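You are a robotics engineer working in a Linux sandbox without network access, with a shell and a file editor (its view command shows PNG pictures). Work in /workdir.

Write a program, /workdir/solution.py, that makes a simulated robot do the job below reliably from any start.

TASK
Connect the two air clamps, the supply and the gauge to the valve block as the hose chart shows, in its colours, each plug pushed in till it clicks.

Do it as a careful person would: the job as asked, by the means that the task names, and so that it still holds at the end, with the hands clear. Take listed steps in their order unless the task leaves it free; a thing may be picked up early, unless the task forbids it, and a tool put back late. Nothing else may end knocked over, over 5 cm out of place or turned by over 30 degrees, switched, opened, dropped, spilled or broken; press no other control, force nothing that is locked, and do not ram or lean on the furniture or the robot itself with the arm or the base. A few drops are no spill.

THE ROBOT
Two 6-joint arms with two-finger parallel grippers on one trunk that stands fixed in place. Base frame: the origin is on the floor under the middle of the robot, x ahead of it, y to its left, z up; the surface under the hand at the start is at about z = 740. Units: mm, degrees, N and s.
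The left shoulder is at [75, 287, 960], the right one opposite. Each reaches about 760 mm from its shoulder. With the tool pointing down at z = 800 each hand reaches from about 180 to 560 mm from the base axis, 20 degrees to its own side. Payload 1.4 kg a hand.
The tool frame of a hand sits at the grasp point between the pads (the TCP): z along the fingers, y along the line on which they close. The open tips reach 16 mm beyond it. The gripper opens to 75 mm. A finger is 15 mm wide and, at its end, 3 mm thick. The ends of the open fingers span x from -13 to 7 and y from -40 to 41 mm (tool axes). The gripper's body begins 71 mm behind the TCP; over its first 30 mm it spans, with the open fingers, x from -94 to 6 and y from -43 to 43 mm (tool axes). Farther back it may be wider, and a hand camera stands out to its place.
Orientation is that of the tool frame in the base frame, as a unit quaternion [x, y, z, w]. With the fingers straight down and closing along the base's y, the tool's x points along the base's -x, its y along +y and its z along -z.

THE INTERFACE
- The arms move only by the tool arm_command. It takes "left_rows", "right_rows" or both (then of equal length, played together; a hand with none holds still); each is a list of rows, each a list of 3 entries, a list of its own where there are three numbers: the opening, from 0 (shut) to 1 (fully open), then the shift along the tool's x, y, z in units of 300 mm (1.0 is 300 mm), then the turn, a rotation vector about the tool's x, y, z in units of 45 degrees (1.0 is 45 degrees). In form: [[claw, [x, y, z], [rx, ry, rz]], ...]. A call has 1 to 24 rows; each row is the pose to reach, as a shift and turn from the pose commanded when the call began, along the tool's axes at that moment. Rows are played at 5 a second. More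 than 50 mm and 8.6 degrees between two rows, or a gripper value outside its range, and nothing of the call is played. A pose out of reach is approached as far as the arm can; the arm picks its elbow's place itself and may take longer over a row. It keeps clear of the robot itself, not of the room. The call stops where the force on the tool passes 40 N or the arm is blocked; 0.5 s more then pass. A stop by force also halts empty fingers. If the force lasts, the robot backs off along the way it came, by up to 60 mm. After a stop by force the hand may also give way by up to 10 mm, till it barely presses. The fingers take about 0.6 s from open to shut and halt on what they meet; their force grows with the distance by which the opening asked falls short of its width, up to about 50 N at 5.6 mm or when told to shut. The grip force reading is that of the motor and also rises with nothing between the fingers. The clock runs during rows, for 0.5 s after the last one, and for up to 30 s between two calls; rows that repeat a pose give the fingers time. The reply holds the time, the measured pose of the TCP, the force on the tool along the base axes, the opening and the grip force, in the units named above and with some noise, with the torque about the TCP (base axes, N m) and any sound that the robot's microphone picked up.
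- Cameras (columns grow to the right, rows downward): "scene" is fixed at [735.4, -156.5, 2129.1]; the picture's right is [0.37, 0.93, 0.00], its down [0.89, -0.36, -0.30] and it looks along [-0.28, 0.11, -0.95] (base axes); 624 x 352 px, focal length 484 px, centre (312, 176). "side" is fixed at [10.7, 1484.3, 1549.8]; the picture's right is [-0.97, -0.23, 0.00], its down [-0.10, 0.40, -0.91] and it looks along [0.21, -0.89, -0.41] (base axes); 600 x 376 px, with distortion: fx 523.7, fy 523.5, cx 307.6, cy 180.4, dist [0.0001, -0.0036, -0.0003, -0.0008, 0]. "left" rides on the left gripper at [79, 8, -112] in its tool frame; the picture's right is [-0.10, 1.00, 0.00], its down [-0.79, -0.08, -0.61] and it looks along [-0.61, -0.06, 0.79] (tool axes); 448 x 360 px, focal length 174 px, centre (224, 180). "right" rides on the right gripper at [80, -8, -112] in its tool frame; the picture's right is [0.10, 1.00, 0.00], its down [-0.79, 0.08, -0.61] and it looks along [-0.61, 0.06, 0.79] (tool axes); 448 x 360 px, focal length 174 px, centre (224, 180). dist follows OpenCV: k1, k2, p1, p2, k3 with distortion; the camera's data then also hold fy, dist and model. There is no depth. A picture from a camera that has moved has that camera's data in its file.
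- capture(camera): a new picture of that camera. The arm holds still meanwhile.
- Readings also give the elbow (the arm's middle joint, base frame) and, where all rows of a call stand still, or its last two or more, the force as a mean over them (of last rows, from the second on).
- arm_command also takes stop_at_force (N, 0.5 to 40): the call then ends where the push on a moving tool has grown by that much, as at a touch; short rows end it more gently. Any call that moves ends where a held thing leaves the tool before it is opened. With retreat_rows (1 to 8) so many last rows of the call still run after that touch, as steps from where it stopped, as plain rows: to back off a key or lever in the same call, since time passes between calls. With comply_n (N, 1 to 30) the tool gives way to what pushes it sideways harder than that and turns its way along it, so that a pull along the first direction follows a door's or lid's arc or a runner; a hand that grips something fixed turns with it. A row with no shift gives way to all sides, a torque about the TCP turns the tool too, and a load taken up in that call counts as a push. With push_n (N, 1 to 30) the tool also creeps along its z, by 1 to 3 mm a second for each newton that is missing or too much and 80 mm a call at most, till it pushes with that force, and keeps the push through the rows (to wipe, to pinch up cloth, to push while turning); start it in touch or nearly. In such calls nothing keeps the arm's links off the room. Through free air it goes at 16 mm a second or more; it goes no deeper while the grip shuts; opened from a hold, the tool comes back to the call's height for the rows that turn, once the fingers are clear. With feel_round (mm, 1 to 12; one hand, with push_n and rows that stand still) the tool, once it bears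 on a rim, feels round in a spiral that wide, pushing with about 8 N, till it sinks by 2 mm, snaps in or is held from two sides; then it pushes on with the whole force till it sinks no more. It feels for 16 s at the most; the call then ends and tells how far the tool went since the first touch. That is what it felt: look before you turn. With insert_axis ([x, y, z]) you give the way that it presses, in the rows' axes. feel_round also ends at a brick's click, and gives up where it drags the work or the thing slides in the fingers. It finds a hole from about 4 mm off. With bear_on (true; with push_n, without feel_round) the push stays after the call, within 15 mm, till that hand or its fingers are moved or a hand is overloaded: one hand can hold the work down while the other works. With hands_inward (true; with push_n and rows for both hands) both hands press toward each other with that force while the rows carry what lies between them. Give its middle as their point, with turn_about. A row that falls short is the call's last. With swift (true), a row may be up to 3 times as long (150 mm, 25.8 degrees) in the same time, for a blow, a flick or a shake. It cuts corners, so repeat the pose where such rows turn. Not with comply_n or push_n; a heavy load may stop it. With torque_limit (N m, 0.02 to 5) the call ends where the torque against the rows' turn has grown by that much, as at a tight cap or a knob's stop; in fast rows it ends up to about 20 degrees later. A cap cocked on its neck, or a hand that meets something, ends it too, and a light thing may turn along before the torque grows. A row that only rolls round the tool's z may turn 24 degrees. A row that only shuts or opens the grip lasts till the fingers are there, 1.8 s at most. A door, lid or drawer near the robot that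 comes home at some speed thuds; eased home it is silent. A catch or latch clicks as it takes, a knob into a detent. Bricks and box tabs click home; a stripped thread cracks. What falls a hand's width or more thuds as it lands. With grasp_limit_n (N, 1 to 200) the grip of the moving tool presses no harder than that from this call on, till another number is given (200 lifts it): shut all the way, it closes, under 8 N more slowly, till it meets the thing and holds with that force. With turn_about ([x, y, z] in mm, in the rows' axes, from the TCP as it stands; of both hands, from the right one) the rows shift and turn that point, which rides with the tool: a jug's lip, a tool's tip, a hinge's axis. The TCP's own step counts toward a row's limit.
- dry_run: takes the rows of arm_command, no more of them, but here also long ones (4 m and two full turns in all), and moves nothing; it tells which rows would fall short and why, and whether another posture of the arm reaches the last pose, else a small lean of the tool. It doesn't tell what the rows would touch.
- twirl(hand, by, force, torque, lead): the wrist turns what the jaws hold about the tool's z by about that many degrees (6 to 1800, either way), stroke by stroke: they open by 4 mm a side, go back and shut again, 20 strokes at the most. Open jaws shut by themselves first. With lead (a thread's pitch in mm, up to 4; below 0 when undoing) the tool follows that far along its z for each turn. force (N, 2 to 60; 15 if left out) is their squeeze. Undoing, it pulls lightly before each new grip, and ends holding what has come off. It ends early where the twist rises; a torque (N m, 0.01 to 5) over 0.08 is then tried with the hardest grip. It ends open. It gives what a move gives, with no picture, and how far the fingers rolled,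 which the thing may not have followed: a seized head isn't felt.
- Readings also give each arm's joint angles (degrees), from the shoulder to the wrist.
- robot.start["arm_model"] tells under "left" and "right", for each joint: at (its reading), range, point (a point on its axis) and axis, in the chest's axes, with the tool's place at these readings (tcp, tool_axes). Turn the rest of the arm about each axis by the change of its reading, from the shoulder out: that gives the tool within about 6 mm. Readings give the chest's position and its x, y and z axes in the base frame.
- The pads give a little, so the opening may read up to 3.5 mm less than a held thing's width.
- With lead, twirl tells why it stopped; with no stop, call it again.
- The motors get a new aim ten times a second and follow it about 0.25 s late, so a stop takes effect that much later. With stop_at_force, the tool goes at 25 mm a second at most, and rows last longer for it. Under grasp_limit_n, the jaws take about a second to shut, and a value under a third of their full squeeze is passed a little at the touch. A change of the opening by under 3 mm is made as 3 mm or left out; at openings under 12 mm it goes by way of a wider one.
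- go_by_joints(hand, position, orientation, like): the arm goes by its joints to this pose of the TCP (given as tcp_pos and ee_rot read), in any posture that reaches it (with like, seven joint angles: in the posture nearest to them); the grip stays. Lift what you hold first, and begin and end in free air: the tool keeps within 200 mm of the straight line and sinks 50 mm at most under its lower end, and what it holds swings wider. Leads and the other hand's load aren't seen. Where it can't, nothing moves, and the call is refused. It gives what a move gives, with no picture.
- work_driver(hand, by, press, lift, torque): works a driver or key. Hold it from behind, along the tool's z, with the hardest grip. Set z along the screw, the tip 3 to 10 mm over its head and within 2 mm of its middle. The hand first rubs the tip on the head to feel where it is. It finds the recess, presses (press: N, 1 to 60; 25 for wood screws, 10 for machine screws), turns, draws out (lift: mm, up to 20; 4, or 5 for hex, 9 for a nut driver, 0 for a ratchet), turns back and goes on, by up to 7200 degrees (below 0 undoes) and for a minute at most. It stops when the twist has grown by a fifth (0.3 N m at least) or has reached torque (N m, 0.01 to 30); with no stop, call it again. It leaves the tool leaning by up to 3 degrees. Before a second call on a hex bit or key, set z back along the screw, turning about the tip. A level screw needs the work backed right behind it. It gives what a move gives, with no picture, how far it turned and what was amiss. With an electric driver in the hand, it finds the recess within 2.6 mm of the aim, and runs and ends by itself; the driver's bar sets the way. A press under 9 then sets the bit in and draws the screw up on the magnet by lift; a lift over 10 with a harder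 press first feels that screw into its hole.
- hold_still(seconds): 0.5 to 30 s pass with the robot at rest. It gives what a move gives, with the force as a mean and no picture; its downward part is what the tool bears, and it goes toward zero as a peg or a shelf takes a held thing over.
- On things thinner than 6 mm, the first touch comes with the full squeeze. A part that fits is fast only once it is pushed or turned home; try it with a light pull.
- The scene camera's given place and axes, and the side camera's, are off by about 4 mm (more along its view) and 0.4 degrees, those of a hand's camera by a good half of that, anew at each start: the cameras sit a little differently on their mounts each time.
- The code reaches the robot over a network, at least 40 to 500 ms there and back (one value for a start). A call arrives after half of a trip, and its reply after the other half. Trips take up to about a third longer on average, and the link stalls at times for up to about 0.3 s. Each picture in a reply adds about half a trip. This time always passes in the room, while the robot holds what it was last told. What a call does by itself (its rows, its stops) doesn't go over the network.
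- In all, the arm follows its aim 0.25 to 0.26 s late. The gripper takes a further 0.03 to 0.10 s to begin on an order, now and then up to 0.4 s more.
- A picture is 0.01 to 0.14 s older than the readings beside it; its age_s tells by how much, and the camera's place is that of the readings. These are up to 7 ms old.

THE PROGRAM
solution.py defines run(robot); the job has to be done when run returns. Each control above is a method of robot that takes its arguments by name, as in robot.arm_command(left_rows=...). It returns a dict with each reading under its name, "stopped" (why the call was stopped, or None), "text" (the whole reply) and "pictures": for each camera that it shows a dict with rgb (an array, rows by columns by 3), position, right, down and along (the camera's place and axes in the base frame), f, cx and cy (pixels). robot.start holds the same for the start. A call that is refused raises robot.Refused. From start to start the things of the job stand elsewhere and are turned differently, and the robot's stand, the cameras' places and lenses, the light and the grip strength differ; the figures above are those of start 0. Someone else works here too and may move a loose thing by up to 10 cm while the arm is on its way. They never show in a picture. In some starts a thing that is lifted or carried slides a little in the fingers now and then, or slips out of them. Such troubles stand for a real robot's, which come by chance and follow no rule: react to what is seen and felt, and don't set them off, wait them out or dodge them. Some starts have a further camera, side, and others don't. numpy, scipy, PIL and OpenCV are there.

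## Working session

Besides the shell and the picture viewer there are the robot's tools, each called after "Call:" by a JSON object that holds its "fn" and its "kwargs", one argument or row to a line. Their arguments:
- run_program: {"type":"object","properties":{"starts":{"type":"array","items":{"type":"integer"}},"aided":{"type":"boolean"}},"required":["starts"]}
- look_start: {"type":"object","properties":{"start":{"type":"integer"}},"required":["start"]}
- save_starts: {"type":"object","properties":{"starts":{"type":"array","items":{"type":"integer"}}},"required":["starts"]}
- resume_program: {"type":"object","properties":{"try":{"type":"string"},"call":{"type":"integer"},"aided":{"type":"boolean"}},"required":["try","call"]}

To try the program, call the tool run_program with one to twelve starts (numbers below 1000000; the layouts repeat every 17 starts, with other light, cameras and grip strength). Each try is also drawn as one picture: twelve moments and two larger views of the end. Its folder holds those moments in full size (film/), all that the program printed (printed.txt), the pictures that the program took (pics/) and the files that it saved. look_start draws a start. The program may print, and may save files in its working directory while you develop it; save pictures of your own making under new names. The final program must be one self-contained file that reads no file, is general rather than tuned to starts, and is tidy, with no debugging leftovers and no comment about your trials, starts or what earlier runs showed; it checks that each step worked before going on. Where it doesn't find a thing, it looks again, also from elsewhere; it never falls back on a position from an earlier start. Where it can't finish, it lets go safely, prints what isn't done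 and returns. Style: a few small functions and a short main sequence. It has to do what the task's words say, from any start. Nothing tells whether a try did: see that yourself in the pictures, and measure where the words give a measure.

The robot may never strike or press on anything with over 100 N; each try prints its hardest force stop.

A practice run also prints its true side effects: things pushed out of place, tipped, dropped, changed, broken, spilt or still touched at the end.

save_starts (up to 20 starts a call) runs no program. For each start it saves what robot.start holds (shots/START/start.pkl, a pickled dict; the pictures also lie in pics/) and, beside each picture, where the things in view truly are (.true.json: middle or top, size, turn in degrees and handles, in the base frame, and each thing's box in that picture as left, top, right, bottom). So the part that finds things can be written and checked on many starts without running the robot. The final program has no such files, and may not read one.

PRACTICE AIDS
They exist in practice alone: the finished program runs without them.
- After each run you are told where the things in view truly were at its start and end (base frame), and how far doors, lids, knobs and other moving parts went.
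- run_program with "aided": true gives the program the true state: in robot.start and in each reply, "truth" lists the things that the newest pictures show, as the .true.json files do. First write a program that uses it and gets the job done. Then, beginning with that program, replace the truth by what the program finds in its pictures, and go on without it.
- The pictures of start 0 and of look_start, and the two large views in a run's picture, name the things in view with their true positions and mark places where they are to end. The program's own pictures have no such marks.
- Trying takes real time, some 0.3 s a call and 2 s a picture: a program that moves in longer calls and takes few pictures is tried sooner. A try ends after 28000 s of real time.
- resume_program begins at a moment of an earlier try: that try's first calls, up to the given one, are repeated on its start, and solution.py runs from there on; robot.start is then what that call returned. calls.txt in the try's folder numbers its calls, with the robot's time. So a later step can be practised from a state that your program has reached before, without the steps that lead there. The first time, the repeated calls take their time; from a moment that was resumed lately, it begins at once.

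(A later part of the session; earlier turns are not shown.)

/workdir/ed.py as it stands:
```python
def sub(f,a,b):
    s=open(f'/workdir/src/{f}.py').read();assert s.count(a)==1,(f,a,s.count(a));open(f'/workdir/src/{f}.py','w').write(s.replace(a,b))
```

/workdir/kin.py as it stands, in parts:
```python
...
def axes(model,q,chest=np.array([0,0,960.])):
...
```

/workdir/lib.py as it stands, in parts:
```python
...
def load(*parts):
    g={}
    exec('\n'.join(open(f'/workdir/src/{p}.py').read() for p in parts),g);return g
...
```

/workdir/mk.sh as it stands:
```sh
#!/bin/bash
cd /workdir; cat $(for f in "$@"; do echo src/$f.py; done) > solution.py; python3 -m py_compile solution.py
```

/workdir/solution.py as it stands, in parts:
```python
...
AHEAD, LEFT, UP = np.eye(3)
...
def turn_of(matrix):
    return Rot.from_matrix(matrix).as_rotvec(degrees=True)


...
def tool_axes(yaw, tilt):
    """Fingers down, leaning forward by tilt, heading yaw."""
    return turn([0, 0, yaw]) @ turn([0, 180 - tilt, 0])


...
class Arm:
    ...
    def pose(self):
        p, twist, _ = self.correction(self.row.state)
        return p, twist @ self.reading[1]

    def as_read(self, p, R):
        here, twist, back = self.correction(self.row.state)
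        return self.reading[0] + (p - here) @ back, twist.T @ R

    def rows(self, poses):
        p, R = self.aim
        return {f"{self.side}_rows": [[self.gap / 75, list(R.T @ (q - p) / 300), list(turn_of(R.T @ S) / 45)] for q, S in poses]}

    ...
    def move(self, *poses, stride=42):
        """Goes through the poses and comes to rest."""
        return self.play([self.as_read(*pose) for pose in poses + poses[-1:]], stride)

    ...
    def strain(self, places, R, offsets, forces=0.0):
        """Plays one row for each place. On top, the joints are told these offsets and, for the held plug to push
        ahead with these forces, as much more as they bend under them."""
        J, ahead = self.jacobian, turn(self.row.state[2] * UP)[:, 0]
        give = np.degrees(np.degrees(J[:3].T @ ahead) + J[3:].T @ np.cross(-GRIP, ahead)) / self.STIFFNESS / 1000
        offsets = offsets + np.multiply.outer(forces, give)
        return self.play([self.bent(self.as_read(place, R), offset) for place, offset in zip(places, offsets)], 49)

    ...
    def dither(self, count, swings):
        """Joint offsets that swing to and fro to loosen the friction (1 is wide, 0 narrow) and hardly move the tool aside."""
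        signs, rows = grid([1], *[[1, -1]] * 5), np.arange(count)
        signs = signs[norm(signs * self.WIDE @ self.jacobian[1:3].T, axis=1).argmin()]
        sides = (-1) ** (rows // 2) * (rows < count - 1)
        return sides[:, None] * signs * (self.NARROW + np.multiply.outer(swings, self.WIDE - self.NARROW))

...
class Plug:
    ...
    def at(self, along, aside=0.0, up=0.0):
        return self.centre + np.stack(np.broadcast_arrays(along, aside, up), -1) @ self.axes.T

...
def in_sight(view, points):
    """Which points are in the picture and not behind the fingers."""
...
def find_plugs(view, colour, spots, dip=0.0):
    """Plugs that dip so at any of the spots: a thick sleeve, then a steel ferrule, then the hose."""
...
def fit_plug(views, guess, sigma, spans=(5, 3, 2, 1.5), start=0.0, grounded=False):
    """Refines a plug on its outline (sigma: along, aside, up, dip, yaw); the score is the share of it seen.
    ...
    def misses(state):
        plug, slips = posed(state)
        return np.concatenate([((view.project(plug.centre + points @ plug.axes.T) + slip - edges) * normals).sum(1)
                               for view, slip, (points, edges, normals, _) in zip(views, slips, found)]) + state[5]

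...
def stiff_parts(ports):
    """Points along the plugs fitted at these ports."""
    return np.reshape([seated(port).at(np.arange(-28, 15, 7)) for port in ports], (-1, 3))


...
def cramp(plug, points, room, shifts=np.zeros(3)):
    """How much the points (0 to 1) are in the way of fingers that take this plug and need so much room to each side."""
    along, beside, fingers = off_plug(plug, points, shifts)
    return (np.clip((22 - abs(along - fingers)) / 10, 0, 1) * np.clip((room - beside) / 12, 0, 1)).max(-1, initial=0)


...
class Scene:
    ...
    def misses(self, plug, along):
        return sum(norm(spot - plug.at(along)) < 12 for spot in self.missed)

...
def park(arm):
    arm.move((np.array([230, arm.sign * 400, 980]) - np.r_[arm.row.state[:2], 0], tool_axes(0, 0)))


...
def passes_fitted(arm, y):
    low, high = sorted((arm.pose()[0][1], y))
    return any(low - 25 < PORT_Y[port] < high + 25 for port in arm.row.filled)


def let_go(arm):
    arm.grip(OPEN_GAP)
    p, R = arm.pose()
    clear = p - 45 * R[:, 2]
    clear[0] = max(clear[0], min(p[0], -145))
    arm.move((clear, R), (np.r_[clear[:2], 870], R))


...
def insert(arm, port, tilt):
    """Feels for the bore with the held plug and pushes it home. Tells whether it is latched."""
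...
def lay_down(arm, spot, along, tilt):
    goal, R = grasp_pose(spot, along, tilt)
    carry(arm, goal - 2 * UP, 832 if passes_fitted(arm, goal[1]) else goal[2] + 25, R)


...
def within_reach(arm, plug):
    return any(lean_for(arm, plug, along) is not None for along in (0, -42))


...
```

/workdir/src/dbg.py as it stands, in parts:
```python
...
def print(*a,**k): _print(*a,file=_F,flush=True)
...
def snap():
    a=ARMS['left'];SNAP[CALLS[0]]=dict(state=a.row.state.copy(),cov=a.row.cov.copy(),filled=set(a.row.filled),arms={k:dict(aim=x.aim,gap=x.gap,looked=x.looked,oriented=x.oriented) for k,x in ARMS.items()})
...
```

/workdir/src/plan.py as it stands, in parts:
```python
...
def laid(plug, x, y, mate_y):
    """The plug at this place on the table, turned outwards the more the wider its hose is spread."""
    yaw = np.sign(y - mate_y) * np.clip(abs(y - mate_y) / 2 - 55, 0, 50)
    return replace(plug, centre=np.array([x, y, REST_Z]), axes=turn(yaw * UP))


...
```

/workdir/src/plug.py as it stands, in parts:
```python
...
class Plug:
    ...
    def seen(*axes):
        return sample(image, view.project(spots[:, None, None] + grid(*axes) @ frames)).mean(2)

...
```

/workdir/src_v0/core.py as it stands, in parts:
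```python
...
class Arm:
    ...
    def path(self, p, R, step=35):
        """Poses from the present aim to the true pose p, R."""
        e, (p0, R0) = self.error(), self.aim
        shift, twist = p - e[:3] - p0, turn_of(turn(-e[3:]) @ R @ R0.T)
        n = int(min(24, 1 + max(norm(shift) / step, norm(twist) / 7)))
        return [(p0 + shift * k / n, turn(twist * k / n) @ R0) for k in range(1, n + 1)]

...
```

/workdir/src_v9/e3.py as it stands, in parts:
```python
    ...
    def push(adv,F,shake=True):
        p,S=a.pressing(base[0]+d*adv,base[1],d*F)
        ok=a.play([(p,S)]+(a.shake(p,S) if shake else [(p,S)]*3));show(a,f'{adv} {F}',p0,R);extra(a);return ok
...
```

```bash
cd /workdir && python3 - <<'EOF'
import pickle,glob,numpy as np
for f in sorted(glob.glob('runs/058_*/snap.pkl')):
    S=pickle.load(open(f,'rb'));seen=[];ks=sorted(S)
    for a,b in zip(ks,ks[1:]):
        for side in('left','right'):
            p,q=S[a]['arms'][side]['aim'][0],S[b]['arms'][side]['aim'][0]
            if np.allclose(p,q) and p[2]>0:
                t=(side[0],*p.round().astype(int).tolist())
                if t not in seen and (abs(abs(p[1])-400)>110 or p[2]>940): seen.append(t)
    print(f[5:16],seen)
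EOF
tail -5 runs/058_start60/calls.txt | cut -c1-200
```

```text
058_start51 [('l', 244, 393, 986), ('r', 235, -414, 981), ('l', 222, 375, 982)]
058_start52 [('l', 248, 406, 989), ('r', 248, -403, 978), ('l', 240, 383, 982)]
058_start53 [('l', 242, 401, 986), ('r', 242, -392, 981), ('l', 241, 398, 983)]
058_start54 [('l', 238, 388, 984), ('r', 238, -400, 982), ('l', 241, 394, 979)]
058_start55 [('l', 228, 397, 979), ('r', 233, -402, 977), ('l', 234, 403, 981)]
058_start56 [('l', 235, 404, 976), ('r', 227, -382, 985), ('l', 244, 417, 977)]
058_start57 [('l', 236, 408, 979), ('r', 233, -407, 976), ('l', 227, 399, 981)]
058_start58 [('l', 235, 398, 983), ('r', 242, -430, 979), ('l', 220, 379, 984)]
058_start59 [('l', 245, 396, 988), ('r', 235, -410, 978), ('l', 222, 383, 987)]
058_start60 [('l', 228, 394, 979), ('r', 241, -391, 979), ('l', 247, 414, 981)]
058_start61 [('l', 253, 403, 992), ('r', 251, -398, 976), ('l', 243, 383, 982)]
058_start62 [('l', 239, 405, 979), ('r', 238, -403, 979), ('l', 234, 397, 979)]
720 1077.7 s capture
721 1079.6 s arm_command
722 1080.8 s arm_command
723 1080.9 s capture
724 1084.6 s arm_command
```

```bash
cd /workdir && cat > /tmp/e5.py <<'EOF'
import sys; sys.path.insert(0,'/workdir')
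from ed import sub
sub('core','''        return {f"{self.side}_rows": [[self.gap / 75, list(R.T @ (q - p) / 300), list(turn_of(R.T @ S) / 45)] for q, S in poses]}
''','''        rows = [[self.gap / 75, list(R.T @ (q - p) / 300), list(turn_of(R.T @ S) / 45)] for q, S in poses]
        return {f"{self.side}_rows": rows}
''')
sub('core','''        return not re.search(r"row \\d+:", self.robot.dry_run(**self.rows([self.as_read(*pose) for pose in poses]))["text"])
''','''        reply = self.robot.dry_run(**self.rows([self.as_read(*pose) for pose in poses]))
        return not re.search(r"row \\d+:", reply["text"])
''')
sub('core','"""Brings a point of the tool to a near goal by the three big joints, allowing for their friction and backlash."""',
 '"""Brings a point of the tool to a near goal by the three big joints, allowing for friction and backlash."""')
sub('core','''        offsets = self.FRICTION * (sides - self.sides) + idle + np.outer([0.25, 0.5, 0.75, 1, 1], steps * (steps * sides > 0))
''','''        ramp = np.outer([0.25, 0.5, 0.75, 1, 1], steps * (steps * sides > 0))
        offsets = self.FRICTION * (sides - self.sides) + idle + ramp
''')
sub('core','"""Joint offsets that swing to and fro to loosen the friction (1 is wide, 0 narrow) and hardly move the tool aside."""',
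 '"""Joint offsets that swing to loosen the friction (1 is wide, 0 narrow) and hardly move the tool aside."""')
sub('core','''        self.strain(path, R, self.dither(len(path), np.interp(np.arange(len(path)) // 2, [0, (len(path) - 3) / 2], swings)))
''','''        dying = np.interp(np.arange(len(path)) // 2, [0, (len(path) - 3) / 2], swings)
        self.strain(path, R, self.dither(len(path), dying))
''')
sub('core','''"""Settles at a pose. Later moves count from where the tool has come to rest, which makes up for the arm's sag."""''',
 '''"""Settles at a pose. Later moves count from where the tool has come to rest, which makes up for its sag."""''')
sub('plug','''    near = [other for other in find_plugs(view, plug.colour, spots, plug.dip) if other.axes[:, 0] @ plug.axes[:, 0] > 0.9]
    sigma = np.array([3, 3, 4 if plug.raised else 1.2, 4, 5])
    fits = [fit_plug([view], guess, sigma, (5, 3, 2, 1.5, 1.5), grounded=not plug.raised) for guess in near[:1] + [plug]]
''','''    seen = find_plugs(view, plug.colour, spots, plug.dip)
    near = [other for other in seen if other.axes[:, 0] @ plug.axes[:, 0] > 0.9]
    sigma, spans = np.array([3, 3, 4 if plug.raised else 1.2, 4, 5]), (5, 3, 2, 1.5, 1.5)
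    fits = [fit_plug([view], guess, sigma, spans, grounded=not plug.raised) for guess in near[:1] + [plug]]
''')
sub('plan','''            others = [other for other in views if other is not view and in_sight(other, guess.at([-25, 0, 14], 0, 4)).all()]
            sigma = np.array([10, 10, 10, 10, 8] if guess.raised else [4, 4, 1.5, 10, 8])
            plug = fit_plug([view, *others], guess, sigma, (6, 4, 3, 2, 1.5)[not guess.raised:], grounded=not guess.raised)
            if guess.raised:
                sound = plug.raised and plug.score > 0.7 and plug.centre[0] < -25 and others and guess.score > 0.4
            else:
                sound =''','''            body = guess.at([-25, 0, 14], 0, 4)
            others = [other for other in views if other is not view and in_sight(other, body).all()]
            if guess.raised:
                plug = fit_plug([view, *others], guess, np.array([10, 10, 10, 10, 8]), (6, 4, 3, 2, 1.5))
                sound = plug.raised and plug.score > 0.7 and plug.centre[0] < -25 and others and guess.score > 0.4
            else:
                plug = fit_plug([view, *others], guess, np.array([4, 4, 1.5, 10, 8]), (4, 3, 2, 1.5), grounded=True)
                sound =''')
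sub('plan','''"""The points' places along and beside a plug that is shifted so, and where its slanting fingers pass their heights."""''',
 '''"""The points' places along and beside a plug that is shifted so, and where the fingers pass their heights."""''')
sub('plan','"""How hard it is to take a plug so far along its axis: what hangs above, what lies beside it, earlier misses."""',
 '"""How hard it is to take a plug so far along its axis: what is above, beside and before it, and past misses."""')
sub('plan','''        walled = np.clip((plug.at(along - 8)[0] + 30) / 8, cramp(plug, stiff_parts(self.filled) - 14 * AHEAD, 26, shift), 1)
''','''        roots = cramp(plug, stiff_parts(self.filled) - 14 * AHEAD, 26, shift)
        walled = np.clip((plug.at(along - 8)[0] + 30) / 8, roots, 1)
''')
sub('plan','"""The shift that takes fingers and plug from under the raised hoses and the ports, best towards its own port."""',
 '"""The shift that takes fingers and plug from under the raised hoses and the ports, best towards its port."""')
sub('job','''"""Looks for the row of ports, then at it from several sides to learn the arm's errors. Tells whether it found it."""''',
 '''"""Looks for the row of ports, then at it from several sides to learn the arm's errors. Tells if it found it."""''')
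sub('job','''"""The tool's tilts for pushing a plug into a port, the best first. A steeper one spares a stretched arm some way."""''',
 '''"""The tool's tilts for pushing a plug into a port, the best first. A greater one spares a stretched arm."""''')
sub('job','''    way, forces = np.outer(np.interp(rows, [5, 10], [0, 30]), AHEAD), np.interp(rows, [0, 3, 5, 8], [0, force, force, 0])
''','''    way = np.outer(np.interp(rows, [5, 10], [0, 30]), AHEAD)
    forces = np.interp(rows, [0, 3, 5, 8], [0, force, force, 0])
''')
sub('job','"""Pushes a plug that is in its bore until it clicks, with a fresh grip for each push. Tells whether it is latched."""',
 '"""Pushes a plug that is in its bore till it clicks, gripping anew for each push. Tells whether it is latched."""')
sub('job','''def park(arm):
    arm.move((np.array([230, arm.sign * 400, 980]) - np.r_[arm.row.state[:2], 0], tool_axes(0, 0)))
''','''def park(arm):
    """Takes the hand clear of the work, by way of a higher place if something stops it."""
    rest = np.array([230, arm.sign * 400, 980]) - np.r_[arm.row.state[:2], 0], tool_axes(0, 0)
    if not arm.move(rest) and not arm.move((arm.pose()[0] + 50 * UP, rest[1]), rest):
        print(f"The {arm.side} hand did not get to its resting place.")
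''')
sub('job','''def passes_fitted(arm, y):
''','''def passes_fitted(arm, y):
    """Whether a fitted hose is in the hand's way to this y."""
''')
sub('job','''def let_go(arm):
''','''def let_go(arm):
    """Opens the fingers, backs them out along their length and lifts the hand."""
''')
sub('job','''def lay_down(arm, spot, along, tilt):
''','''def lay_down(arm, spot, along, tilt):
    """Carries the held plug to a spot on the table."""
''')
sub('job','''def within_reach(arm, plug):
''','''def within_reach(arm, plug):
    """Whether the hand gets at the plug or at the hose just behind it."""
''')
EOF
python3 /tmp/e5.py && ./mk.sh core plug plan job && awk 'length($0)>120 {print FNR": "length($0)": "$0}' solution.py; python3 - <<'EOF'
import ast,re
s=open('/workdir/solution.py').read();t=ast.parse(s)
names=[n.name for n in ast.walk(t) if isinstance(n,(ast.FunctionDef,ast.ClassDef))]+[x.id for n in t.body if isinstance(n,ast.Assign) for x in ast.walk(n.targets[0]) if isinstance(x,ast.Name)]+['functools','itertools','re','dataclass','replace','cv2','ndi','least_squares','Rot']
print('used once:',[n for n in names if len(re.findall(r'\b'+n+r'\b',s))<2])
print('longest:',sorted(((n.end_lineno-n.lineno+1,n.name) for n in ast.walk(t) if isinstance(n,ast.FunctionDef)),reverse=True)[:8])
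EOF
python3 t13.py 056_start34 63 72; ./mk.sh core plug plan job dbg
```

```text
used once: ['run']
longest: [(31, 'fit_plug'), (30, 'find_bores'), (27, 'pick'), (26, 'outline'), (24, 'register'), (23, 'find_plugs'), (22, 'match_row'), (21, 'assign_ports')]
-- 63 [1, 2, 4, 5, 10] y(-128,387,106)>3:0.0 y(-205,375,102)>0:4.0 r(-72,-26,35)>6 b(-143,-102,32)>7
     next 3 e0.00 out [0 0] y387 h0.0 g2.34>(-80,315,0) | y375 h0.0 g2.34>(-80,447,0)
-- 72 [1, 2, 3, 4, 5, 10] y(9,268,29)>0:5.1 r(-71,-26,39)>6 b(-145,-99,29)>7
     next 0 e5.10 out [-65  21] 
```

Call:
{"fn": "run_program", "kwargs": {
  "starts": [63,64,65,66,67,68,71,74,75,77,79,72]
}}

```text
start 63: the program ran to its end; ended at 748 s after 463 calls; force stops 0; side effects: none; picture: runs/059_start63/film.png
truly, at the start (base frame, mm): yellow clamp hose middle [261.0, 276.0, 744.0]; yellow hose plug middle [351.0, 360.0, 747.0], turned -70.0 degrees; yellow hose plug middle [384.0, 269.0, 747.0], turned -70.0 degrees; blue clamp hose middle [282.0, 43.0, 744.0]; blue hose plug middle [390.0, 102.0, 747.0], turned -84.0 degrees; blue hose plug middle [399.0, 7.0, 747.0], turned -84.0 degrees; red clamp hose middle [325.0, 6.0, 746.0]; red hose plug middle [435.0, 60.0, 747.0], turned -87.0 degrees; red hose plug middle [440.0, -36.0, 747.0], turned -87.0 degrees; red clamp hose middle [281.0, -116.0, 744.0]; red hose plug middle [385.0, -81.0, 747.0], turned -93.0 degrees; red hose plug middle [394.0, -103.0, 747.0], turned -64.0 degrees; blue clamp hose middle [243.0, -264.0, 744.0]; blue hose plug middle [357.0, -227.0, 747.0], turned -96.0 degrees; blue hose plug middle [353.0, -316.0, 747.0], turned -93.0 degrees; white clamp hose middle [313.0, -429.0, 744.0]
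truly, at the end (base frame, mm): yellow clamp hose middle [374.0, 177.0, 774.0]; yellow hose plug middle [474.0, 294.0, 785.0], turned -88.0 degrees; yellow hose plug middle [474.0, 60.0, 785.0], turned -91.0 degrees; blue clamp hose middle [373.0, 82.0, 769.0]; blue hose plug middle [474.0, 192.0, 785.0], turned -89.0 degrees; blue hose plug middle [474.0, -28.0, 784.0], turned -91.0 degrees; red clamp hose middle [364.0, 83.0, 767.0]; red hose plug middle [474.0, 148.0, 785.0], turned -90.0 degrees; red hose plug middle [474.0, 16.0, 785.0], turned -90.0 degrees; red clamp hose middle [373.0, -183.0, 769.0]; red hose plug middle [474.0, -73.0, 785.0], turned -89.0 degrees; red hose plug middle [474.0, -292.0, 785.0], turned -91.0 degrees; blue clamp hose middle [364.0, -181.0, 766.0]; blue hose plug middle [474.0, -116.0, 785.0], turned -90.0 degrees; blue hose plug middle [474.0, -248.0, 785.0], turned -90.0 degrees; white clamp hose middle [375.0, -277.0, 774.0]
FILLED 12

start 64: the program ran to its end; ended at 951 s after 550 calls; force stops 0; side effects: none; picture: runs/059_start64/film.png
truly, at the start (base frame, mm): yellow clamp hose middle [255.0, 171.0, 743.0]; yellow hose plug middle [357.0, 236.0, 748.0], turned -81.0 degrees; yellow hose plug middle [376.0, 144.0, 747.0], turned -80.0 degrees; blue clamp hose middle [371.0, 228.0, 744.0]; blue hose plug middle [490.0, 261.0, 747.0], turned -98.0 degrees; blue hose plug middle [477.0, 166.0, 747.0], turned -98.0 degrees; red clamp hose middle [321.0, 11.0, 744.0]; red hose plug middle [419.0, 85.0, 747.0], turned -76.0 degrees; red hose plug middle [442.0, -8.0, 747.0], turned -76.0 degrees; red clamp hose middle [349.0, -36.0, 749.0]; red hose plug middle [453.0, -42.0, 749.0],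 turned 103.0 degrees; red hose plug middle [446.0, -83.0, 748.0], turned 49.0 degrees; blue clamp hose middle [391.0, -226.0, 744.0]; blue hose plug middle [511.0, -222.0, 747.0], turned -111.0 degrees; blue hose plug middle [488.0, -293.0, 747.0], turned -101.0 degrees; white clamp hose middle [347.0, -401.0, 744.0]
truly, at the end (base frame, mm): yellow clamp hose middle [426.0, 177.0, 767.0]; yellow hose plug middle [524.0, 294.0, 784.0], turned -89.0 degrees; yellow hose plug middle [524.0, 60.0, 785.0], turned -90.0 degrees; blue clamp hose middle [422.0, 80.0, 770.0]; blue hose plug middle [524.0, 191.0, 785.0], turned -88.0 degrees; blue hose plug middle [524.0, -28.0, 785.0], turned -91.0 degrees; red clamp hose middle [414.0, 83.0, 769.0]; red hose plug middle [524.0, 148.0, 785.0], turned -90.0 degrees; red hose plug middle [524.0, 16.0, 785.0], turned -90.0 degrees; red clamp hose middle [425.0, -175.0, 771.0]; red hose plug middle [524.0, -72.0, 785.0], turned -90.0 degrees; red hose plug middle [524.0, -292.0, 785.0], turned 89.0 degrees; blue clamp hose middle [414.0, -186.0, 768.0]; blue hose plug middle [524.0, -116.0, 785.0], turned -90.0 degrees; blue hose plug middle [524.0, -248.0, 785.0], turned -90.0 degrees; white clamp hose middle [424.0, -277.0, 780.0]
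FILLED 12

start 65: the program ran to its end; ended at 958 s after 554 calls; force stops 0; side effects: none; picture: runs/059_start65/film.png
truly, at the start (base frame, mm): yellow clamp hose middle [249.0, 417.0, 744.0]; yellow hose plug middle [372.0, 415.0, 747.0], turned -114.0 degrees; yellow hose plug middle [333.0, 327.0, 747.0], turned -114.0 degrees; blue clamp hose middle [267.0, 204.0, 744.0]; blue hose plug middle [380.0, 253.0, 747.0], turned -90.0 degrees; blue hose plug middle [380.0, 157.0, 747.0], turned -90.0 degrees; red clamp hose middle [320.0, 53.0, 744.0]; red hose plug middle [423.0, 117.0, 747.0], turned -84.0 degrees; red hose plug middle [440.0, 19.0, 747.0], turned -83.0 degrees; red clamp hose middle [296.0, 27.0, 746.0]; red hose plug middle [417.0, 37.0, 747.0], turned -107.0 degrees; red hose plug middle [395.0, -32.0, 747.0], turned -97.0 degrees; blue clamp hose middle [329.0, -193.0, 744.0]; blue hose plug middle [441.0, -142.0, 747.0], turned -88.0 degrees; blue hose plug middle [444.0, -238.0, 747.0], turned -88.0 degrees; white clamp hose middle [340.0, -342.0, 744.0]
truly, at the end (base frame, mm): yellow clamp hose middle [374.0, 227.0, 774.0]; yellow hose plug middle [474.0, 345.0, 785.0], turned -89.0 degrees; yellow hose plug middle [474.0, 110.0, 785.0], turned -91.0 degrees; blue clamp hose middle [373.0, 132.0, 769.0]; blue hose plug middle [474.0, 242.0, 785.0], turned -89.0 degrees; blue hose plug middle [474.0, 22.0, 785.0], turned -91.0 degrees; red clamp hose middle [364.0, 133.0, 767.0]; red hose plug middle [474.0, 198.0, 785.0], turned -90.0 degrees; red hose plug middle [474.0, 66.0, 785.0], turned -90.0 degrees; red clamp hose middle [373.0, -132.0, 770.0]; red hose plug middle [474.0, -22.0, 785.0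], turned -89.0 degrees; red hose plug middle [474.0, -242.0, 785.0], turned -91.0 degrees; blue clamp hose middle [364.0, -131.0, 767.0]; blue hose plug middle [474.0, -66.0, 785.0], turned -90.0 degrees; blue hose plug middle [474.0, -198.0, 785.0], turned -90.0 degrees; white clamp hose middle [375.0, -227.0, 774.0]
FILLED 12

start 66: the program ran to its end; ended at 1195 s after 623 calls; force stops 1, the hardest at 40 N; side effects: none; picture: runs/059_start66/film.png
truly, at the start (base frame, mm): yellow clamp hose middle [285.0, 492.0, 744.0]; yellow hose plug middle [404.0, 523.0, 747.0], turned -98.0 degrees; yellow hose plug middle [390.0, 428.0, 747.0], turned -98.0 degrees; blue clamp hose middle [256.0, 377.0, 744.0]; blue hose plug middle [374.0, 345.0, 747.0], turned -128.0 degrees; blue hose plug middle [314.0, 270.0, 747.0], turned -128.0 degrees; red clamp hose middle [347.0, 164.0, 744.0]; red hose plug middle [458.0, 216.0, 747.0], turned -88.0 degrees; red hose plug middle [461.0, 120.0, 747.0], turned -88.0 degrees; red clamp hose middle [261.0, 87.0, 746.0]; red hose plug middle [362.0, 157.0, 748.0], turned -78.0 degrees; red hose plug middle [381.0, 58.0, 747.0], turned -81.0 degrees; blue clamp hose middle [302.0, -166.0, 744.0]; blue hose plug middle [366.0, -62.0, 747.0], turned -55.0 degrees; blue hose plug middle [422.0, -140.0, 747.0], turned -54.0 degrees; white clamp hose middle [257.0, -316.0, 744.0]
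truly, at the end (base frame, mm): yellow clamp hose middle [375.0, 328.0, 773.0]; yellow hose plug middle [474.0, 445.0, 785.0], turned -89.0 degrees; yellow hose plug middle [474.0, 210.0, 785.0], turned -92.0 degrees; blue clamp hose middle [373.0, 231.0, 768.0]; blue hose plug middle [474.0, 341.0, 785.0], turned -88.0 degrees; blue hose plug middle [474.0, 122.0, 785.0], turned -90.0 degrees; red clamp hose middle [364.0, 232.0, 765.0]; red hose plug middle [474.0, 298.0, 785.0], turned -89.0 degrees; red hose plug middle [474.0, 166.0, 785.0], turned -89.0 degrees; red clamp hose middle [373.0, -33.0, 768.0]; red hose plug middle [474.0, 77.0, 785.0], turned -88.0 degrees; red hose plug middle [474.0, -142.0, 784.0], turned -91.0 degrees; blue clamp hose middle [364.0, -31.0, 766.0]; blue hose plug middle [474.0, 34.0, 785.0], turned -89.0 degrees; blue hose plug middle [474.0, -98.0, 785.0], turned -91.0 degrees; white clamp hose middle [374.0, -128.0, 773.0]
FILLED 12

start 67: the program ran to its end; ended at 1045 s after 619 calls; force stops 0; side effects: none; picture: runs/059_start67/film.png
truly, at the start (base frame, mm): yellow clamp hose middle [381.0, 295.0, 744.0]; yellow hose plug middle [489.0, 354.0, 747.0], turned -84.0 degrees; yellow hose plug middle [498.0, 258.0, 747.0], turned -84.0 degrees; blue clamp hose middle [280.0, 58.0, 744.0]; blue hose plug middle [394.0, 117.0, 747.0], turned -84.0 degrees; blue hose plug middle [393.0, 9.0, 748.0], turned -90.0 degrees; red clamp hose middle [390.0, 47.0, 744.0]; red hose plug middle [497.0, 108.0, 747.0], turned -82.0 degrees; red hose plug middle [508.0, 13.0, 747.0], turned -83.0 degrees; red clamp hose middle [322.0, -73.0, 746.0]; red hose plug middle [446.0, -70.0, 747.0], turned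 -110.0 degrees; red hose plug middle [410.0, -156.0, 748.0], turned -111.0 degrees; blue clamp hose middle [324.0, -172.0, 744.0]; blue hose plug middle [430.0, -115.0, 747.0], turned -87.0 degrees; blue hose plug middle [444.0, -215.0, 747.0], turned -88.0 degrees; white clamp hose middle [265.0, -316.0, 743.0]
truly, at the end (base frame, mm): yellow clamp hose middle [425.0, 177.0, 774.0]; yellow hose plug middle [524.0, 295.0, 785.0], turned -89.0 degrees; yellow hose plug middle [524.0, 60.0, 785.0], turned -91.0 degrees; blue clamp hose middle [422.0, 83.0, 771.0]; blue hose plug middle [524.0, 192.0, 785.0], turned -89.0 degrees; blue hose plug middle [524.0, -27.0, 785.0], turned -91.0 degrees; red clamp hose middle [415.0, 81.0, 764.0]; red hose plug middle [524.0, 148.0, 785.0], turned -90.0 degrees; red hose plug middle [524.0, 16.0, 785.0], turned -90.0 degrees; red clamp hose middle [422.0, -182.0, 770.0]; red hose plug middle [524.0, -73.0, 785.0], turned -89.0 degrees; red hose plug middle [524.0, -291.0, 785.0], turned -92.0 degrees; blue clamp hose middle [415.0, -182.0, 764.0]; blue hose plug middle [524.0, -116.0, 785.0], turned -90.0 degrees; blue hose plug middle [524.0, -248.0, 785.0], turned -90.0 degrees; white clamp hose middle [425.0, -277.0, 774.0]
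FILLED 12

start 68: the program ran to its end; ended at 1522 s after 748 calls; force stops 1, the hardest at 40 N; side effects: none; picture: runs/059_start68/film.png
truly, at the start (base frame, mm): yellow clamp hose middle [273.0, 256.0, 746.0]; yellow hose plug middle [349.0, 355.0, 747.0], turned -57.0 degrees; yellow hose plug middle [382.0, 288.0, 748.0], turned -49.0 degrees; blue clamp hose middle [298.0, 161.0, 746.0]; blue hose plug middle [411.0, 202.0, 747.0], turned -94.0 degrees; blue hose plug middle [410.0, 111.0, 747.0], turned -92.0 degrees; red clamp hose middle [260.0, 15.0, 744.0]; red hose plug middle [369.0, 70.0, 747.0], turned -86.0 degrees; red hose plug middle [376.0, -23.0, 747.0], turned -86.0 degrees; red clamp hose middle [337.0, -84.0, 744.0]; red hose plug middle [452.0, -49.0, 747.0], turned -97.0 degrees; red hose plug middle [447.0, -144.0, 747.0], turned -97.0 degrees; blue clamp hose middle [269.0, -164.0, 746.0]; blue hose plug middle [339.0, -40.0, 755.0], turned -50.0 degrees; blue hose plug middle [399.0, -206.0, 747.0], turned -83.0 degrees; white clamp hose middle [314.0, -301.0, 744.0]
truly, at the end (base frame, mm): yellow clamp hose middle [378.0, 172.0, 771.0]; yellow hose plug middle [474.0, 295.0, 785.0], turned -89.0 degrees; yellow hose plug middle [474.0, 60.0, 785.0], turned -91.0 degrees; blue clamp hose middle [372.0, 83.0, 769.0]; blue hose plug middle [474.0, 191.0, 785.0], turned -88.0 degrees; blue hose plug middle [474.0, -27.0, 785.0], turned -92.0 degrees; red clamp hose middle [365.0, 81.0, 765.0]; red hose plug middle [474.0, 148.0, 785.0], turned -90.0 degrees; red hose plug middle [474.0, 16.0, 785.0], turned -90.0 degrees; red clamp hose middle [405.0, -171.0, 774.0]; red hose plug middle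 [474.0, -72.0, 785.0], turned -90.0 degrees; red hose plug middle [474.0, -291.0, 785.0], turned -92.0 degrees; blue clamp hose middle [365.0, -182.0, 764.0]; blue hose plug middle [474.0, -116.0, 785.0], turned -90.0 degrees; blue hose plug middle [474.0, -248.0, 784.0], turned -90.0 degrees; white clamp hose middle [375.0, -276.0, 773.0]
FILLED 12

start 71: the program ran to its end; ended at 1517 s after 792 calls; force stops 1, the hardest at 40 N; side effects: none; picture: runs/059_start71/film.png
truly, at the start (base frame, mm): yellow clamp hose middle [269.0, 419.0, 744.0]; yellow hose plug middle [388.0, 452.0, 747.0], turned -97.0 degrees; yellow hose plug middle [376.0, 357.0, 747.0], turned -97.0 degrees; blue clamp hose middle [324.0, 279.0, 744.0]; blue hose plug middle [445.0, 298.0, 747.0], turned -104.0 degrees; blue hose plug middle [422.0, 205.0, 747.0], turned -104.0 degrees; red clamp hose middle [293.0, 104.0, 746.0]; red hose plug middle [396.0, 152.0, 747.0], turned -89.0 degrees; red hose plug middle [412.0, 95.0, 747.0], turned -74.0 degrees; red clamp hose middle [300.0, 84.0, 744.0]; red hose plug middle [427.0, 114.0, 747.0], turned -98.0 degrees; red hose plug middle [393.0, 7.0, 747.0], turned -103.0 degrees; blue clamp hose middle [243.0, -197.0, 745.0]; blue hose plug middle [315.0, -92.0, 747.0], turned -55.0 degrees; blue hose plug middle [362.0, -183.0, 748.0], turned -60.0 degrees; white clamp hose middle [248.0, -202.0, 746.0]
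truly, at the end (base frame, mm): yellow clamp hose middle [375.0, 278.0, 774.0]; yellow hose plug middle [474.0, 395.0, 785.0], turned -90.0 degrees; yellow hose plug middle [474.0, 160.0, 785.0], turned -91.0 degrees; blue clamp hose middle [373.0, 182.0, 769.0]; blue hose plug middle [474.0, 292.0, 785.0], turned -89.0 degrees; blue hose plug middle [474.0, 72.0, 785.0], turned -91.0 degrees; red clamp hose middle [364.0, 182.0, 766.0]; red hose plug middle [474.0, 248.0, 785.0], turned -90.0 degrees; red hose plug middle [474.0, 116.0, 785.0], turned -89.0 degrees; red clamp hose middle [372.0, -82.0, 770.0]; red hose plug middle [474.0, 27.0, 785.0], turned -88.0 degrees; red hose plug middle [474.0, -191.0, 785.0], turned -92.0 degrees; blue clamp hose middle [364.0, -85.0, 767.0]; blue hose plug middle [474.0, -16.0, 785.0], turned -89.0 degrees; blue hose plug middle [473.0, -148.0, 784.0], turned -90.0 degrees; white clamp hose middle [377.0, -177.0, 767.0]
FILLED 12

start 74: the program ran to its end; ended at 1146 s after 581 calls; force stops 0; side effects: none; picture: runs/059_start74/film.png
truly, at the start (base frame, mm): yellow clamp hose middle [396.0, 488.0, 744.0]; yellow hose plug middle [510.0, 534.0, 747.0], turned -91.0 degrees; yellow hose plug middle [508.0, 438.0, 747.0], turned -91.0 degrees; blue clamp hose middle [375.0, 332.0, 744.0]; blue hose plug middle [491.0, 372.0, 747.0], turned -94.0 degrees; blue hose plug middle [484.0, 276.0, 747.0], turned -94.0 degrees; red clamp hose middle [360.0, 79.0, 744.0]; red hose plug middle [456.0, 153.0, 747.0], turned -78.0 degrees; red hose plug middle [485.0, 43.0, 747.0], turned -86.0 degrees; red clamp hose middle [352.0, 64.0, 746.0]; red hose plug middle [471.0, 63.0, 747.0],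 turned -113.0 degrees; red hose plug middle [449.0, -1.0, 747.0], turned -100.0 degrees; blue clamp hose middle [366.0, -103.0, 746.0]; blue hose plug middle [474.0, -47.0, 747.0], turned -83.0 degrees; blue hose plug middle [480.0, -120.0, 748.0], turned -75.0 degrees; white clamp hose middle [356.0, -178.0, 746.0]
truly, at the end (base frame, mm): yellow clamp hose middle [425.0, 327.0, 773.0]; yellow hose plug middle [524.0, 444.0, 785.0], turned -89.0 degrees; yellow hose plug middle [524.0, 210.0, 785.0], turned -91.0 degrees; blue clamp hose middle [423.0, 230.0, 768.0]; blue hose plug middle [524.0, 342.0, 785.0], turned -89.0 degrees; blue hose plug middle [524.0, 122.0, 785.0], turned -90.0 degrees; red clamp hose middle [414.0, 234.0, 765.0]; red hose plug middle [524.0, 298.0, 785.0], turned -90.0 degrees; red hose plug middle [524.0, 166.0, 784.0], turned -91.0 degrees; red clamp hose middle [423.0, -34.0, 767.0]; red hose plug middle [524.0, 77.0, 785.0], turned -88.0 degrees; red hose plug middle [524.0, -142.0, 784.0], turned -91.0 degrees; blue clamp hose middle [423.0, -32.0, 764.0]; blue hose plug middle [524.0, 34.0, 785.0], turned -90.0 degrees; blue hose plug middle [524.0, -98.0, 785.0], turned -91.0 degrees; white clamp hose middle [429.0, -123.0, 774.0]
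FILLED 12

start 75: the program ran to its end; ended at 927 s after 519 calls; force stops 0; side effects: none; picture: runs/059_start75/film.png
truly, at the start (base frame, mm): yellow clamp hose middle [384.0, 438.0, 744.0]; yellow hose plug middle [459.0, 535.0, 747.0], turned -61.0 degrees; yellow hose plug middle [506.0, 452.0, 747.0], turned -61.0 degrees; blue clamp hose middle [320.0, 217.0, 744.0]; blue hose plug middle [428.0, 275.0, 747.0], turned -85.0 degrees; blue hose plug middle [436.0, 179.0, 747.0], turned -85.0 degrees; red clamp hose middle [363.0, 161.0, 746.0]; red hose plug middle [464.0, 231.0, 747.0], turned -77.0 degrees; red hose plug middle [483.0, 139.0, 747.0], turned -78.0 degrees; red clamp hose middle [350.0, 7.0, 744.0]; red hose plug middle [453.0, 75.0, 747.0], turned -80.0 degrees; red hose plug middle [470.0, -20.0, 747.0], turned -80.0 degrees; blue clamp hose middle [326.0, -154.0, 744.0]; blue hose plug middle [397.0, -54.0, 747.0], turned -58.0 degrees; blue hose plug middle [447.0, -135.0, 747.0], turned -58.0 degrees; white clamp hose middle [380.0, -290.0, 744.0]
truly, at the end (base frame, mm): yellow clamp hose middle [424.0, 328.0, 774.0]; yellow hose plug middle [524.0, 445.0, 785.0], turned -89.0 degrees; yellow hose plug middle [524.0, 210.0, 785.0], turned -92.0 degrees; blue clamp hose middle [424.0, 232.0, 767.0]; blue hose plug middle [524.0, 342.0, 785.0], turned -89.0 degrees; blue hose plug middle [524.0, 122.0, 785.0], turned -91.0 degrees; red clamp hose middle [414.0, 233.0, 768.0]; red hose plug middle [524.0, 298.0, 785.0], turned -90.0 degrees; red hose plug middle [524.0, 166.0, 785.0], turned -90.0 degrees; red clamp hose middle [423.0, -34.0, 768.0]; red hose plug middle [524.0, 77.0, 785.0],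 turned -88.0 degrees; red hose plug middle [524.0, -142.0, 785.0], turned -91.0 degrees; blue clamp hose middle [415.0, -31.0, 766.0]; blue hose plug middle [524.0, 34.0, 785.0], turned -90.0 degrees; blue hose plug middle [524.0, -98.0, 785.0], turned -90.0 degrees; white clamp hose middle [425.0, -128.0, 773.0]
FILLED 12

start 77: the program ran to its end; ended at 874 s after 528 calls; force stops 0; side effects: none; picture: runs/059_start77/film.png
truly, at the start (base frame, mm): yellow clamp hose middle [299.0, 291.0, 744.0]; yellow hose plug middle [422.0, 286.0, 747.0], turned -115.0 degrees; yellow hose plug middle [381.0, 199.0, 747.0], turned -115.0 degrees; blue clamp hose middle [281.0, 53.0, 744.0]; blue hose plug middle [367.0, 141.0, 747.0], turned -67.0 degrees; blue hose plug middle [404.0, 53.0, 747.0], turned -67.0 degrees; red clamp hose middle [361.0, -59.0, 744.0]; red hose plug middle [465.0, 7.0, 747.0], turned -81.0 degrees; red hose plug middle [481.0, -88.0, 747.0], turned -81.0 degrees; red clamp hose middle [327.0, -114.0, 749.0]; red hose plug middle [437.0, -53.0, 747.0], turned -82.0 degrees; red hose plug middle [442.0, -150.0, 749.0], turned -83.0 degrees; blue clamp hose middle [363.0, -179.0, 744.0]; blue hose plug middle [485.0, -197.0, 747.0], turned -122.0 degrees; blue hose plug middle [434.0, -279.0, 747.0], turned -122.0 degrees; white clamp hose middle [389.0, -453.0, 744.0]
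truly, at the end (base frame, mm): yellow clamp hose middle [424.0, 127.0, 773.0]; yellow hose plug middle [524.0, 244.0, 785.0], turned -89.0 degrees; yellow hose plug middle [524.0, 10.0, 785.0], turned -91.0 degrees; blue clamp hose middle [423.0, 30.0, 768.0]; blue hose plug middle [524.0, 141.0, 785.0], turned -88.0 degrees; blue hose plug middle [524.0, -78.0, 785.0], turned -92.0 degrees; red clamp hose middle [415.0, 33.0, 765.0]; red hose plug middle [524.0, 98.0, 785.0], turned -90.0 degrees; red hose plug middle [524.0, -34.0, 784.0], turned -89.0 degrees; red clamp hose middle [422.0, -232.0, 771.0]; red hose plug middle [524.0, -123.0, 785.0], turned -89.0 degrees; red hose plug middle [523.0, -341.0, 785.0], turned -92.0 degrees; blue clamp hose middle [415.0, -234.0, 765.0]; blue hose plug middle [524.0, -166.0, 785.0], turned -89.0 degrees; blue hose plug middle [524.0, -298.0, 785.0], turned -90.0 degrees; white clamp hose middle [424.0, -327.0, 775.0]
FILLED 12

start 79: the program ran to its end; ended at 998 s after 611 calls; force stops 0; side effects: none; picture: runs/059_start79/film.png
truly, at the start (base frame, mm): yellow clamp hose middle [398.0, 509.0, 744.0]; yellow hose plug middle [521.0, 513.0, 747.0], turned -111.0 degrees; yellow hose plug middle [487.0, 423.0, 747.0], turned -111.0 degrees; blue clamp hose middle [258.0, 247.0, 743.0]; blue hose plug middle [380.0, 256.0, 747.0], turned -109.0 degrees; blue hose plug middle [349.0, 165.0, 747.0], turned -109.0 degrees; red clamp hose middle [371.0, 77.0, 746.0]; red hose plug middle [496.0, 122.0, 747.0], turned -93.0 degrees; red hose plug middle [460.0, -24.0, 747.0], turned -117.0 degrees; red clamp hose middle [358.0, 90.0, 744.0]; red hose plug middle [448.0, 170.0,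 747.0], turned -74.0 degrees; red hose plug middle [482.0, 83.0, 747.0], turned -70.0 degrees; blue clamp hose middle [309.0, -109.0, 744.0]; blue hose plug middle [422.0, -62.0, 747.0], turned -90.0 degrees; blue hose plug middle [422.0, -158.0, 747.0], turned -90.0 degrees; white clamp hose middle [364.0, -348.0, 744.0]
truly, at the end (base frame, mm): yellow clamp hose middle [425.0, 328.0, 774.0]; yellow hose plug middle [524.0, 445.0, 785.0], turned -90.0 degrees; yellow hose plug middle [524.0, 210.0, 785.0], turned -91.0 degrees; blue clamp hose middle [423.0, 232.0, 768.0]; blue hose plug middle [524.0, 341.0, 785.0], turned -88.0 degrees; blue hose plug middle [524.0, 122.0, 785.0], turned -91.0 degrees; red clamp hose middle [423.0, -34.0, 769.0]; red hose plug middle [524.0, 77.0, 785.0], turned -88.0 degrees; red hose plug middle [524.0, -142.0, 785.0], turned -91.0 degrees; red clamp hose middle [414.0, 232.0, 766.0]; red hose plug middle [524.0, 298.0, 785.0], turned -89.0 degrees; red hose plug middle [524.0, 166.0, 785.0], turned -90.0 degrees; blue clamp hose middle [414.0, -31.0, 766.0]; blue hose plug middle [524.0, 34.0, 785.0], turned -90.0 degrees; blue hose plug middle [524.0, -98.0, 785.0], turned -90.0 degrees; white clamp hose middle [424.0, -127.0, 774.0]
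FILLED 12

start 72: the program ran to its end; ended at 984 s after 520 calls; force stops 0; side effects: none; picture: runs/059_start72/film.png
truly, at the start (base frame, mm): yellow clamp hose middle [406.0, 337.0, 744.0]; yellow hose plug middle [526.0, 309.0, 747.0], turned -126.0 degrees; yellow hose plug middle [469.0, 232.0, 747.0], turned -126.0 degrees; blue clamp hose middle [321.0, 155.0, 744.0]; blue hose plug middle [442.0, 176.0, 747.0], turned -103.0 degrees; blue hose plug middle [419.0, 82.0, 747.0], turned -103.0 degrees; red clamp hose middle [322.0, -84.0, 744.0]; red hose plug middle [441.0, -66.0, 747.0], turned -106.0 degrees; red hose plug middle [419.0, -169.0, 747.0], turned -111.0 degrees; red clamp hose middle [376.0, -179.0, 746.0]; red hose plug middle [473.0, -107.0, 747.0], turned -78.0 degrees; red hose plug middle [501.0, -205.0, 747.0], turned -81.0 degrees; blue clamp hose middle [287.0, -275.0, 745.0]; blue hose plug middle [409.0, -240.0, 747.0], turned -94.0 degrees; blue hose plug middle [391.0, -330.0, 748.0], turned -94.0 degrees; white clamp hose middle [385.0, -355.0, 744.0]
truly, at the end (base frame, mm): yellow clamp hose middle [425.0, 127.0, 772.0]; yellow hose plug middle [524.0, 245.0, 784.0], turned -89.0 degrees; yellow hose plug middle [524.0, 10.0, 785.0], turned -91.0 degrees; blue clamp hose middle [423.0, 32.0, 768.0]; blue hose plug middle [524.0, 142.0, 785.0], turned -89.0 degrees; blue hose plug middle [524.0, -78.0, 785.0], turned -91.0 degrees; red clamp hose middle [415.0, 33.0, 765.0]; red hose plug middle [524.0, 98.0, 785.0], turned -89.0 degrees; red hose plug middle [524.0, -34.0, 785.0], turned -90.0 degrees; red clamp hose middle [423.0, -233.0, 769.0]; red hose plug middle [524.0, -122.0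, 785.0], turned -89.0 degrees; red hose plug middle [524.0, -342.0, 785.0], turned -91.0 degrees; blue clamp hose middle [414.0, -231.0, 766.0]; blue hose plug middle [524.0, -166.0, 785.0], turned -90.0 degrees; blue hose plug middle [524.0, -298.0, 785.0], turned -90.0 degrees; white clamp hose middle [425.0, -328.0, 773.0]
FILLED 12
```

```bash
cd /workdir && cp -r src src_v10 && cat > sm2.sh <<'EOF'
#!/bin/bash
python3 sm.py $1 x | sed -E 's/<laid[^>]*>/laid/; s/t\([^)]*\) //g; s/ s[01]\.[0-9]+//; s/ p([0-9]+) t[0-9]+/ p\1/; s/13N:[0-9.]+ (35N:[0-9.]+ )?\*35N:[0-9.]+ //; s/pick\+ (h )+//; s/o$//; s/13N:[0-9.]+ -1N:[-0-9.]+ <holds 1 False> (h )+/miss /g' | grep -vE -- "-> [0-9]+ (tilt 38 )?(a\([^)]*\) )?OK$" | grep -vE "^$|^o$" | cut -c1-170
EOF
chmod +x sm2.sh; for s in 63 64 65 66 67 68 71 72 74 75 77 79; do echo "== $s"; ./sm2.sh 059_start$s | grep -vE "^\[[0-9]+\] [LR] p[0-9]+ $|FILLED"; done
```

```text
== 63
[25] R p8 S blue [-131 -176] y-6 to [-80 -152] 2 pick+ laid 
[418] R p73 C white [-101 -302] y-47 -> 11 miss OK
== 64
[29] R p10 S blue [-49 -243] y-11 to [-110 -297] -8 pick+ laid 
[100] L p22 S red [-94 40] y14 to [-110 -26] -25 pick+ laid 
[159] L p31 S yellow [-147 138] y-27 to [-80 276] 22 pick+ laid 
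[327] L p55 C yellow [-143 139] y-62 -> 3 a(10,-6) pickFAIL 
[446] R p77 C blue [-100 -268] y-50 -> 9 miss OK
== 65
[37] R p14 S red [-92 -30] y-7 to [-80 -84] 0 pick+ laid 
[58] R p18 S blue [-43 -238] y2 to [-110 -292] -20 pick+ laid 
[85] R p22 S red [-67 37] y2 to [-80 -17] 0 pick+ laid 
[148] L p34 S red [-46 17] y6 to [-110 -7] -7 pick+ laid 
[315] L p58 C yellow [-154 329] y-24 -> 3 tilt 22 OK
== 66
[25] R p8 S blue [-66 -241] y35 to [-80 -313] -20 pick+ laid 
[52] R p12 S blue [-119 -161] y21 to [-80 -137] 26 pick+ laid 
[79] R p16 C red [-106 -40] y9 -> 10 miss 13N:5.1 35N:11.7 35N:14.8 *37N:17.7 OK
[137] L p25 S red [-26 18] y9 to [-110 -30] -17 pick+ laid 
[165] L p29 C blue [-173 171] y-38 -> 5 h0 NOlaid 
[195] L p35 C blue [-71 212] y6 -> 1 F40 OK
[225] L p40 C blue [-93 40] y-43 -> 5 NOlaid 
[423] R p76 C red [-92 52] y70 RAISED781 -> 6 pickFAIL 
[443] R p80 C red [-64 -50] y38 -> 6 miss OK
[579] R p102 C white [-106 -302] y-49 -> 11 miss OK
== 67
[29] R p10 C red [-130 -109] y-21 -> 10 13N:7.3 35N:9.6 35N:15.3 *37N:14.4 OK
[78] L p18 C blue [-145 163] y6 -> 1 miss OK
[159] L p29 C red [-23 151] y7 -> 2 NOlaid 
[191] L p34 C red [-51 75] y1 -> 4 tilt 38 13N:11.0 35N:15.7 35N:19.9 37N:17.6 -12N:-21.9 <holds 12 False> h miss OK
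[297] L p47 C yellow [-39 310] y6 -> 3 13N:6.7 35N:14.0 35N:12.7 *37N:17.9 OK
[388] R p63 S blue [-107 -76] y4 to [-110 20] 39 pick+ laid 
[413] R p67 S blue [-89 -22] y12 to [-80 -94] 0 pick+ laid 
[439] R p71 C red [-114 -62] y50 -> 6 miss OK
== 68
[25] R p8 S white [-49 -229] y-11 to [-110 -253] 0 pick+ laid 
[52] R p12 S red [-34 4] y-11 to [-80 -20] 0 pick+ laid 
[241] L p44 S yellow [-107 390] y97 d12 to [-80 318] 0 SLIP pick+ laid 
[423] R p74 C blue [-119 -69] y41 -> 7 a(10,-3) F40 pickFAIL 
[442] R p78 C blue [-99 -62] y36 -> 7 a(5,-6) miss 13N:-1.5 -1N:-28.9 <holds 1 False> h h h h miss 13N:-1.7 -1N:-33.3 <holds 1 False> h h h h 13N:-2.9 -1N:-33.4 <holds 1 
[547] R p98 C blue [-47 -79] y19 d10 -> 7 a(-10,-15) SLIP pick+ LANE(5,-18) h h 13N:10.0 35N:15.3 35N:8.6 37N:9.7 -12N:-29.6 <holds 12 False> h0 NOlaid 
[601] R p105 C blue [-63 -90] y18 -> 7 a(0,-3) pick+ LANE(5,-6) h h miss 13N:11.0 35N:16.0 NO
[651] R p113 <LODGED 7 [-5.7 -0.2 -0.8] 0.9090909090909091> C blue [-20 -66] y4 RAISED785 -> 7 pick+ *
== 71
[25] R p8 S white [-124 -212] y-4 to [-80 -140] 30 pick+ laid 
[54] R p12 S blue [-117 -230] y29 to [-80 -308] -29 pick+ laid 
[95] R p22 S red [-94 -42] y-13 to [-80 -96] 0 pick+ laid 
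[129] R p32 S red [-74 -91] y-14 to [-80 -211] 0 pick+ laid 
[150] R p36 S blue [-167 -135] y31 to [-80 -111] 36 F40 pick+ laid 
[178] R p40 C red [-46 -194] y-19 -> 10 pickFAIL 
[201] R p44 C red [-45 -190] y-17 -> 10 pickFAIL 
[225] R p48 C red [-34 -185] y-18 -> 10 miss OK
[275] L p57 S red [-120 93] y45 to [-80 117] 0 pick+ laid 
[302] L p61 S red [-30 -15] y16 to [-80 -45] -28 pick+ laid 
[425] L p80 C red [-80 -51] y-55 d10 -> 4 SLIP OK
[554] R p104 S blue [-75 -287] y-15 to [-80 -311] -42 pick+ laid 
[610] R p113 C blue [-78 -261] y-42 -> 9 a(-5,-6) miss OK
[678] R p124 C white [-59 -199] y25 -> 8 a(0,42) pickFAIL 
[697] R p128 C white [-62 -195] y7 d22 -> 8 a(0,27) pickFAIL 
[721] R p132 S white [-59 -195] y20 d30 to [-80 -135] 50 pick-86+ laid 
[745] R p136 C white [-57 -175] y28 -> 8 a(0,15) miss OK
== 72
[25] R p8 S white [-31 -245] y-20 to [-80 -269] 0 pick+ laid 
[55] R p12 C red [-37 -105] y9 -> 10 miss OK
[111] L p21 S red [-95 33] y-16 to [-80 93] 34 pick+ laid 
[336] R p58 C red [-60 62] y64 d-11 RAISED780 -> 6 13N:16.0 35N:21.3 35N:11.5 *37N:17.0 OK
[379] R p64 C blue [-140 -155] y-12 -> 7 a(15,15) 13N:3.9 35N:9.3 35N:7.9 *37N:17.6 OK
== 74
[34] R p11 S blue [-57 -222] y15 to [-110 -312] -27 pick+ laid 
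[102] L p23 S red [-81 53] y17 to [-80 95] 22 pick+ laid 
[129] L p27 C blue [-53 178] y-3 -> 5 13N:10.4 35N:14.3 35N:20.0 *37N:23.5 OK
[238] L p43 C red [-80 -70] y-54 -> 4 pick+ SLIP NO
[369] R p68 C red [-55 59] y61 d-11 RAISED777 -> 6 tilt 38 pick+ h0 NOlaid 
[398] R p73 C red [-79 -41] y44 -> 6 tilt 38 miss OK
== 75
[26] R p8 S blue [-90 -238] y31 to [-80 -304] -20 pick+ laid 
[55] R p12 S blue [-136 -150] y23 to [-80 -174] 3 pick+ laid 
[132] L p27 S red [-54 39] y13 to [-110 -3] -12 pick+ laid 
== 77
[67] L p17 S red [-56 10] y12 to [-80 -32] -14 pick+ laid 
[193] L p36 C red [-82 -53] y-42 -> 4 pickFAIL 
[213] L p40 C red [-82 -53] y-44 -> 4 13N:-0.3 -1N:-30.7 <holds 1 False> h 13N:6.8 35N:12.5 35N:12.1 *37N:16.0 OK
[330] R p59 C red [-79 61] y67 d-10 RAISED782 -> 6 h0 NOlaid 
== 79
[26] R p8 S red [-41 24] y-2 to [-80 -60] 0 pick+ laid 
[105] L p20 S red [-88 70] y22 to [-80 94] 31 pick+ laid 
[134] L p24 S red [-84 80] y26 to [-80 104] 35 pick+ laid 
[359] R p64 C red [-76 63] y71 d-11 RAISED784 -> 6 tilt 38 miss miss miss miss miss 13N:23.1 -1N:-10.1 <holds 1 False> NOlaid 
```

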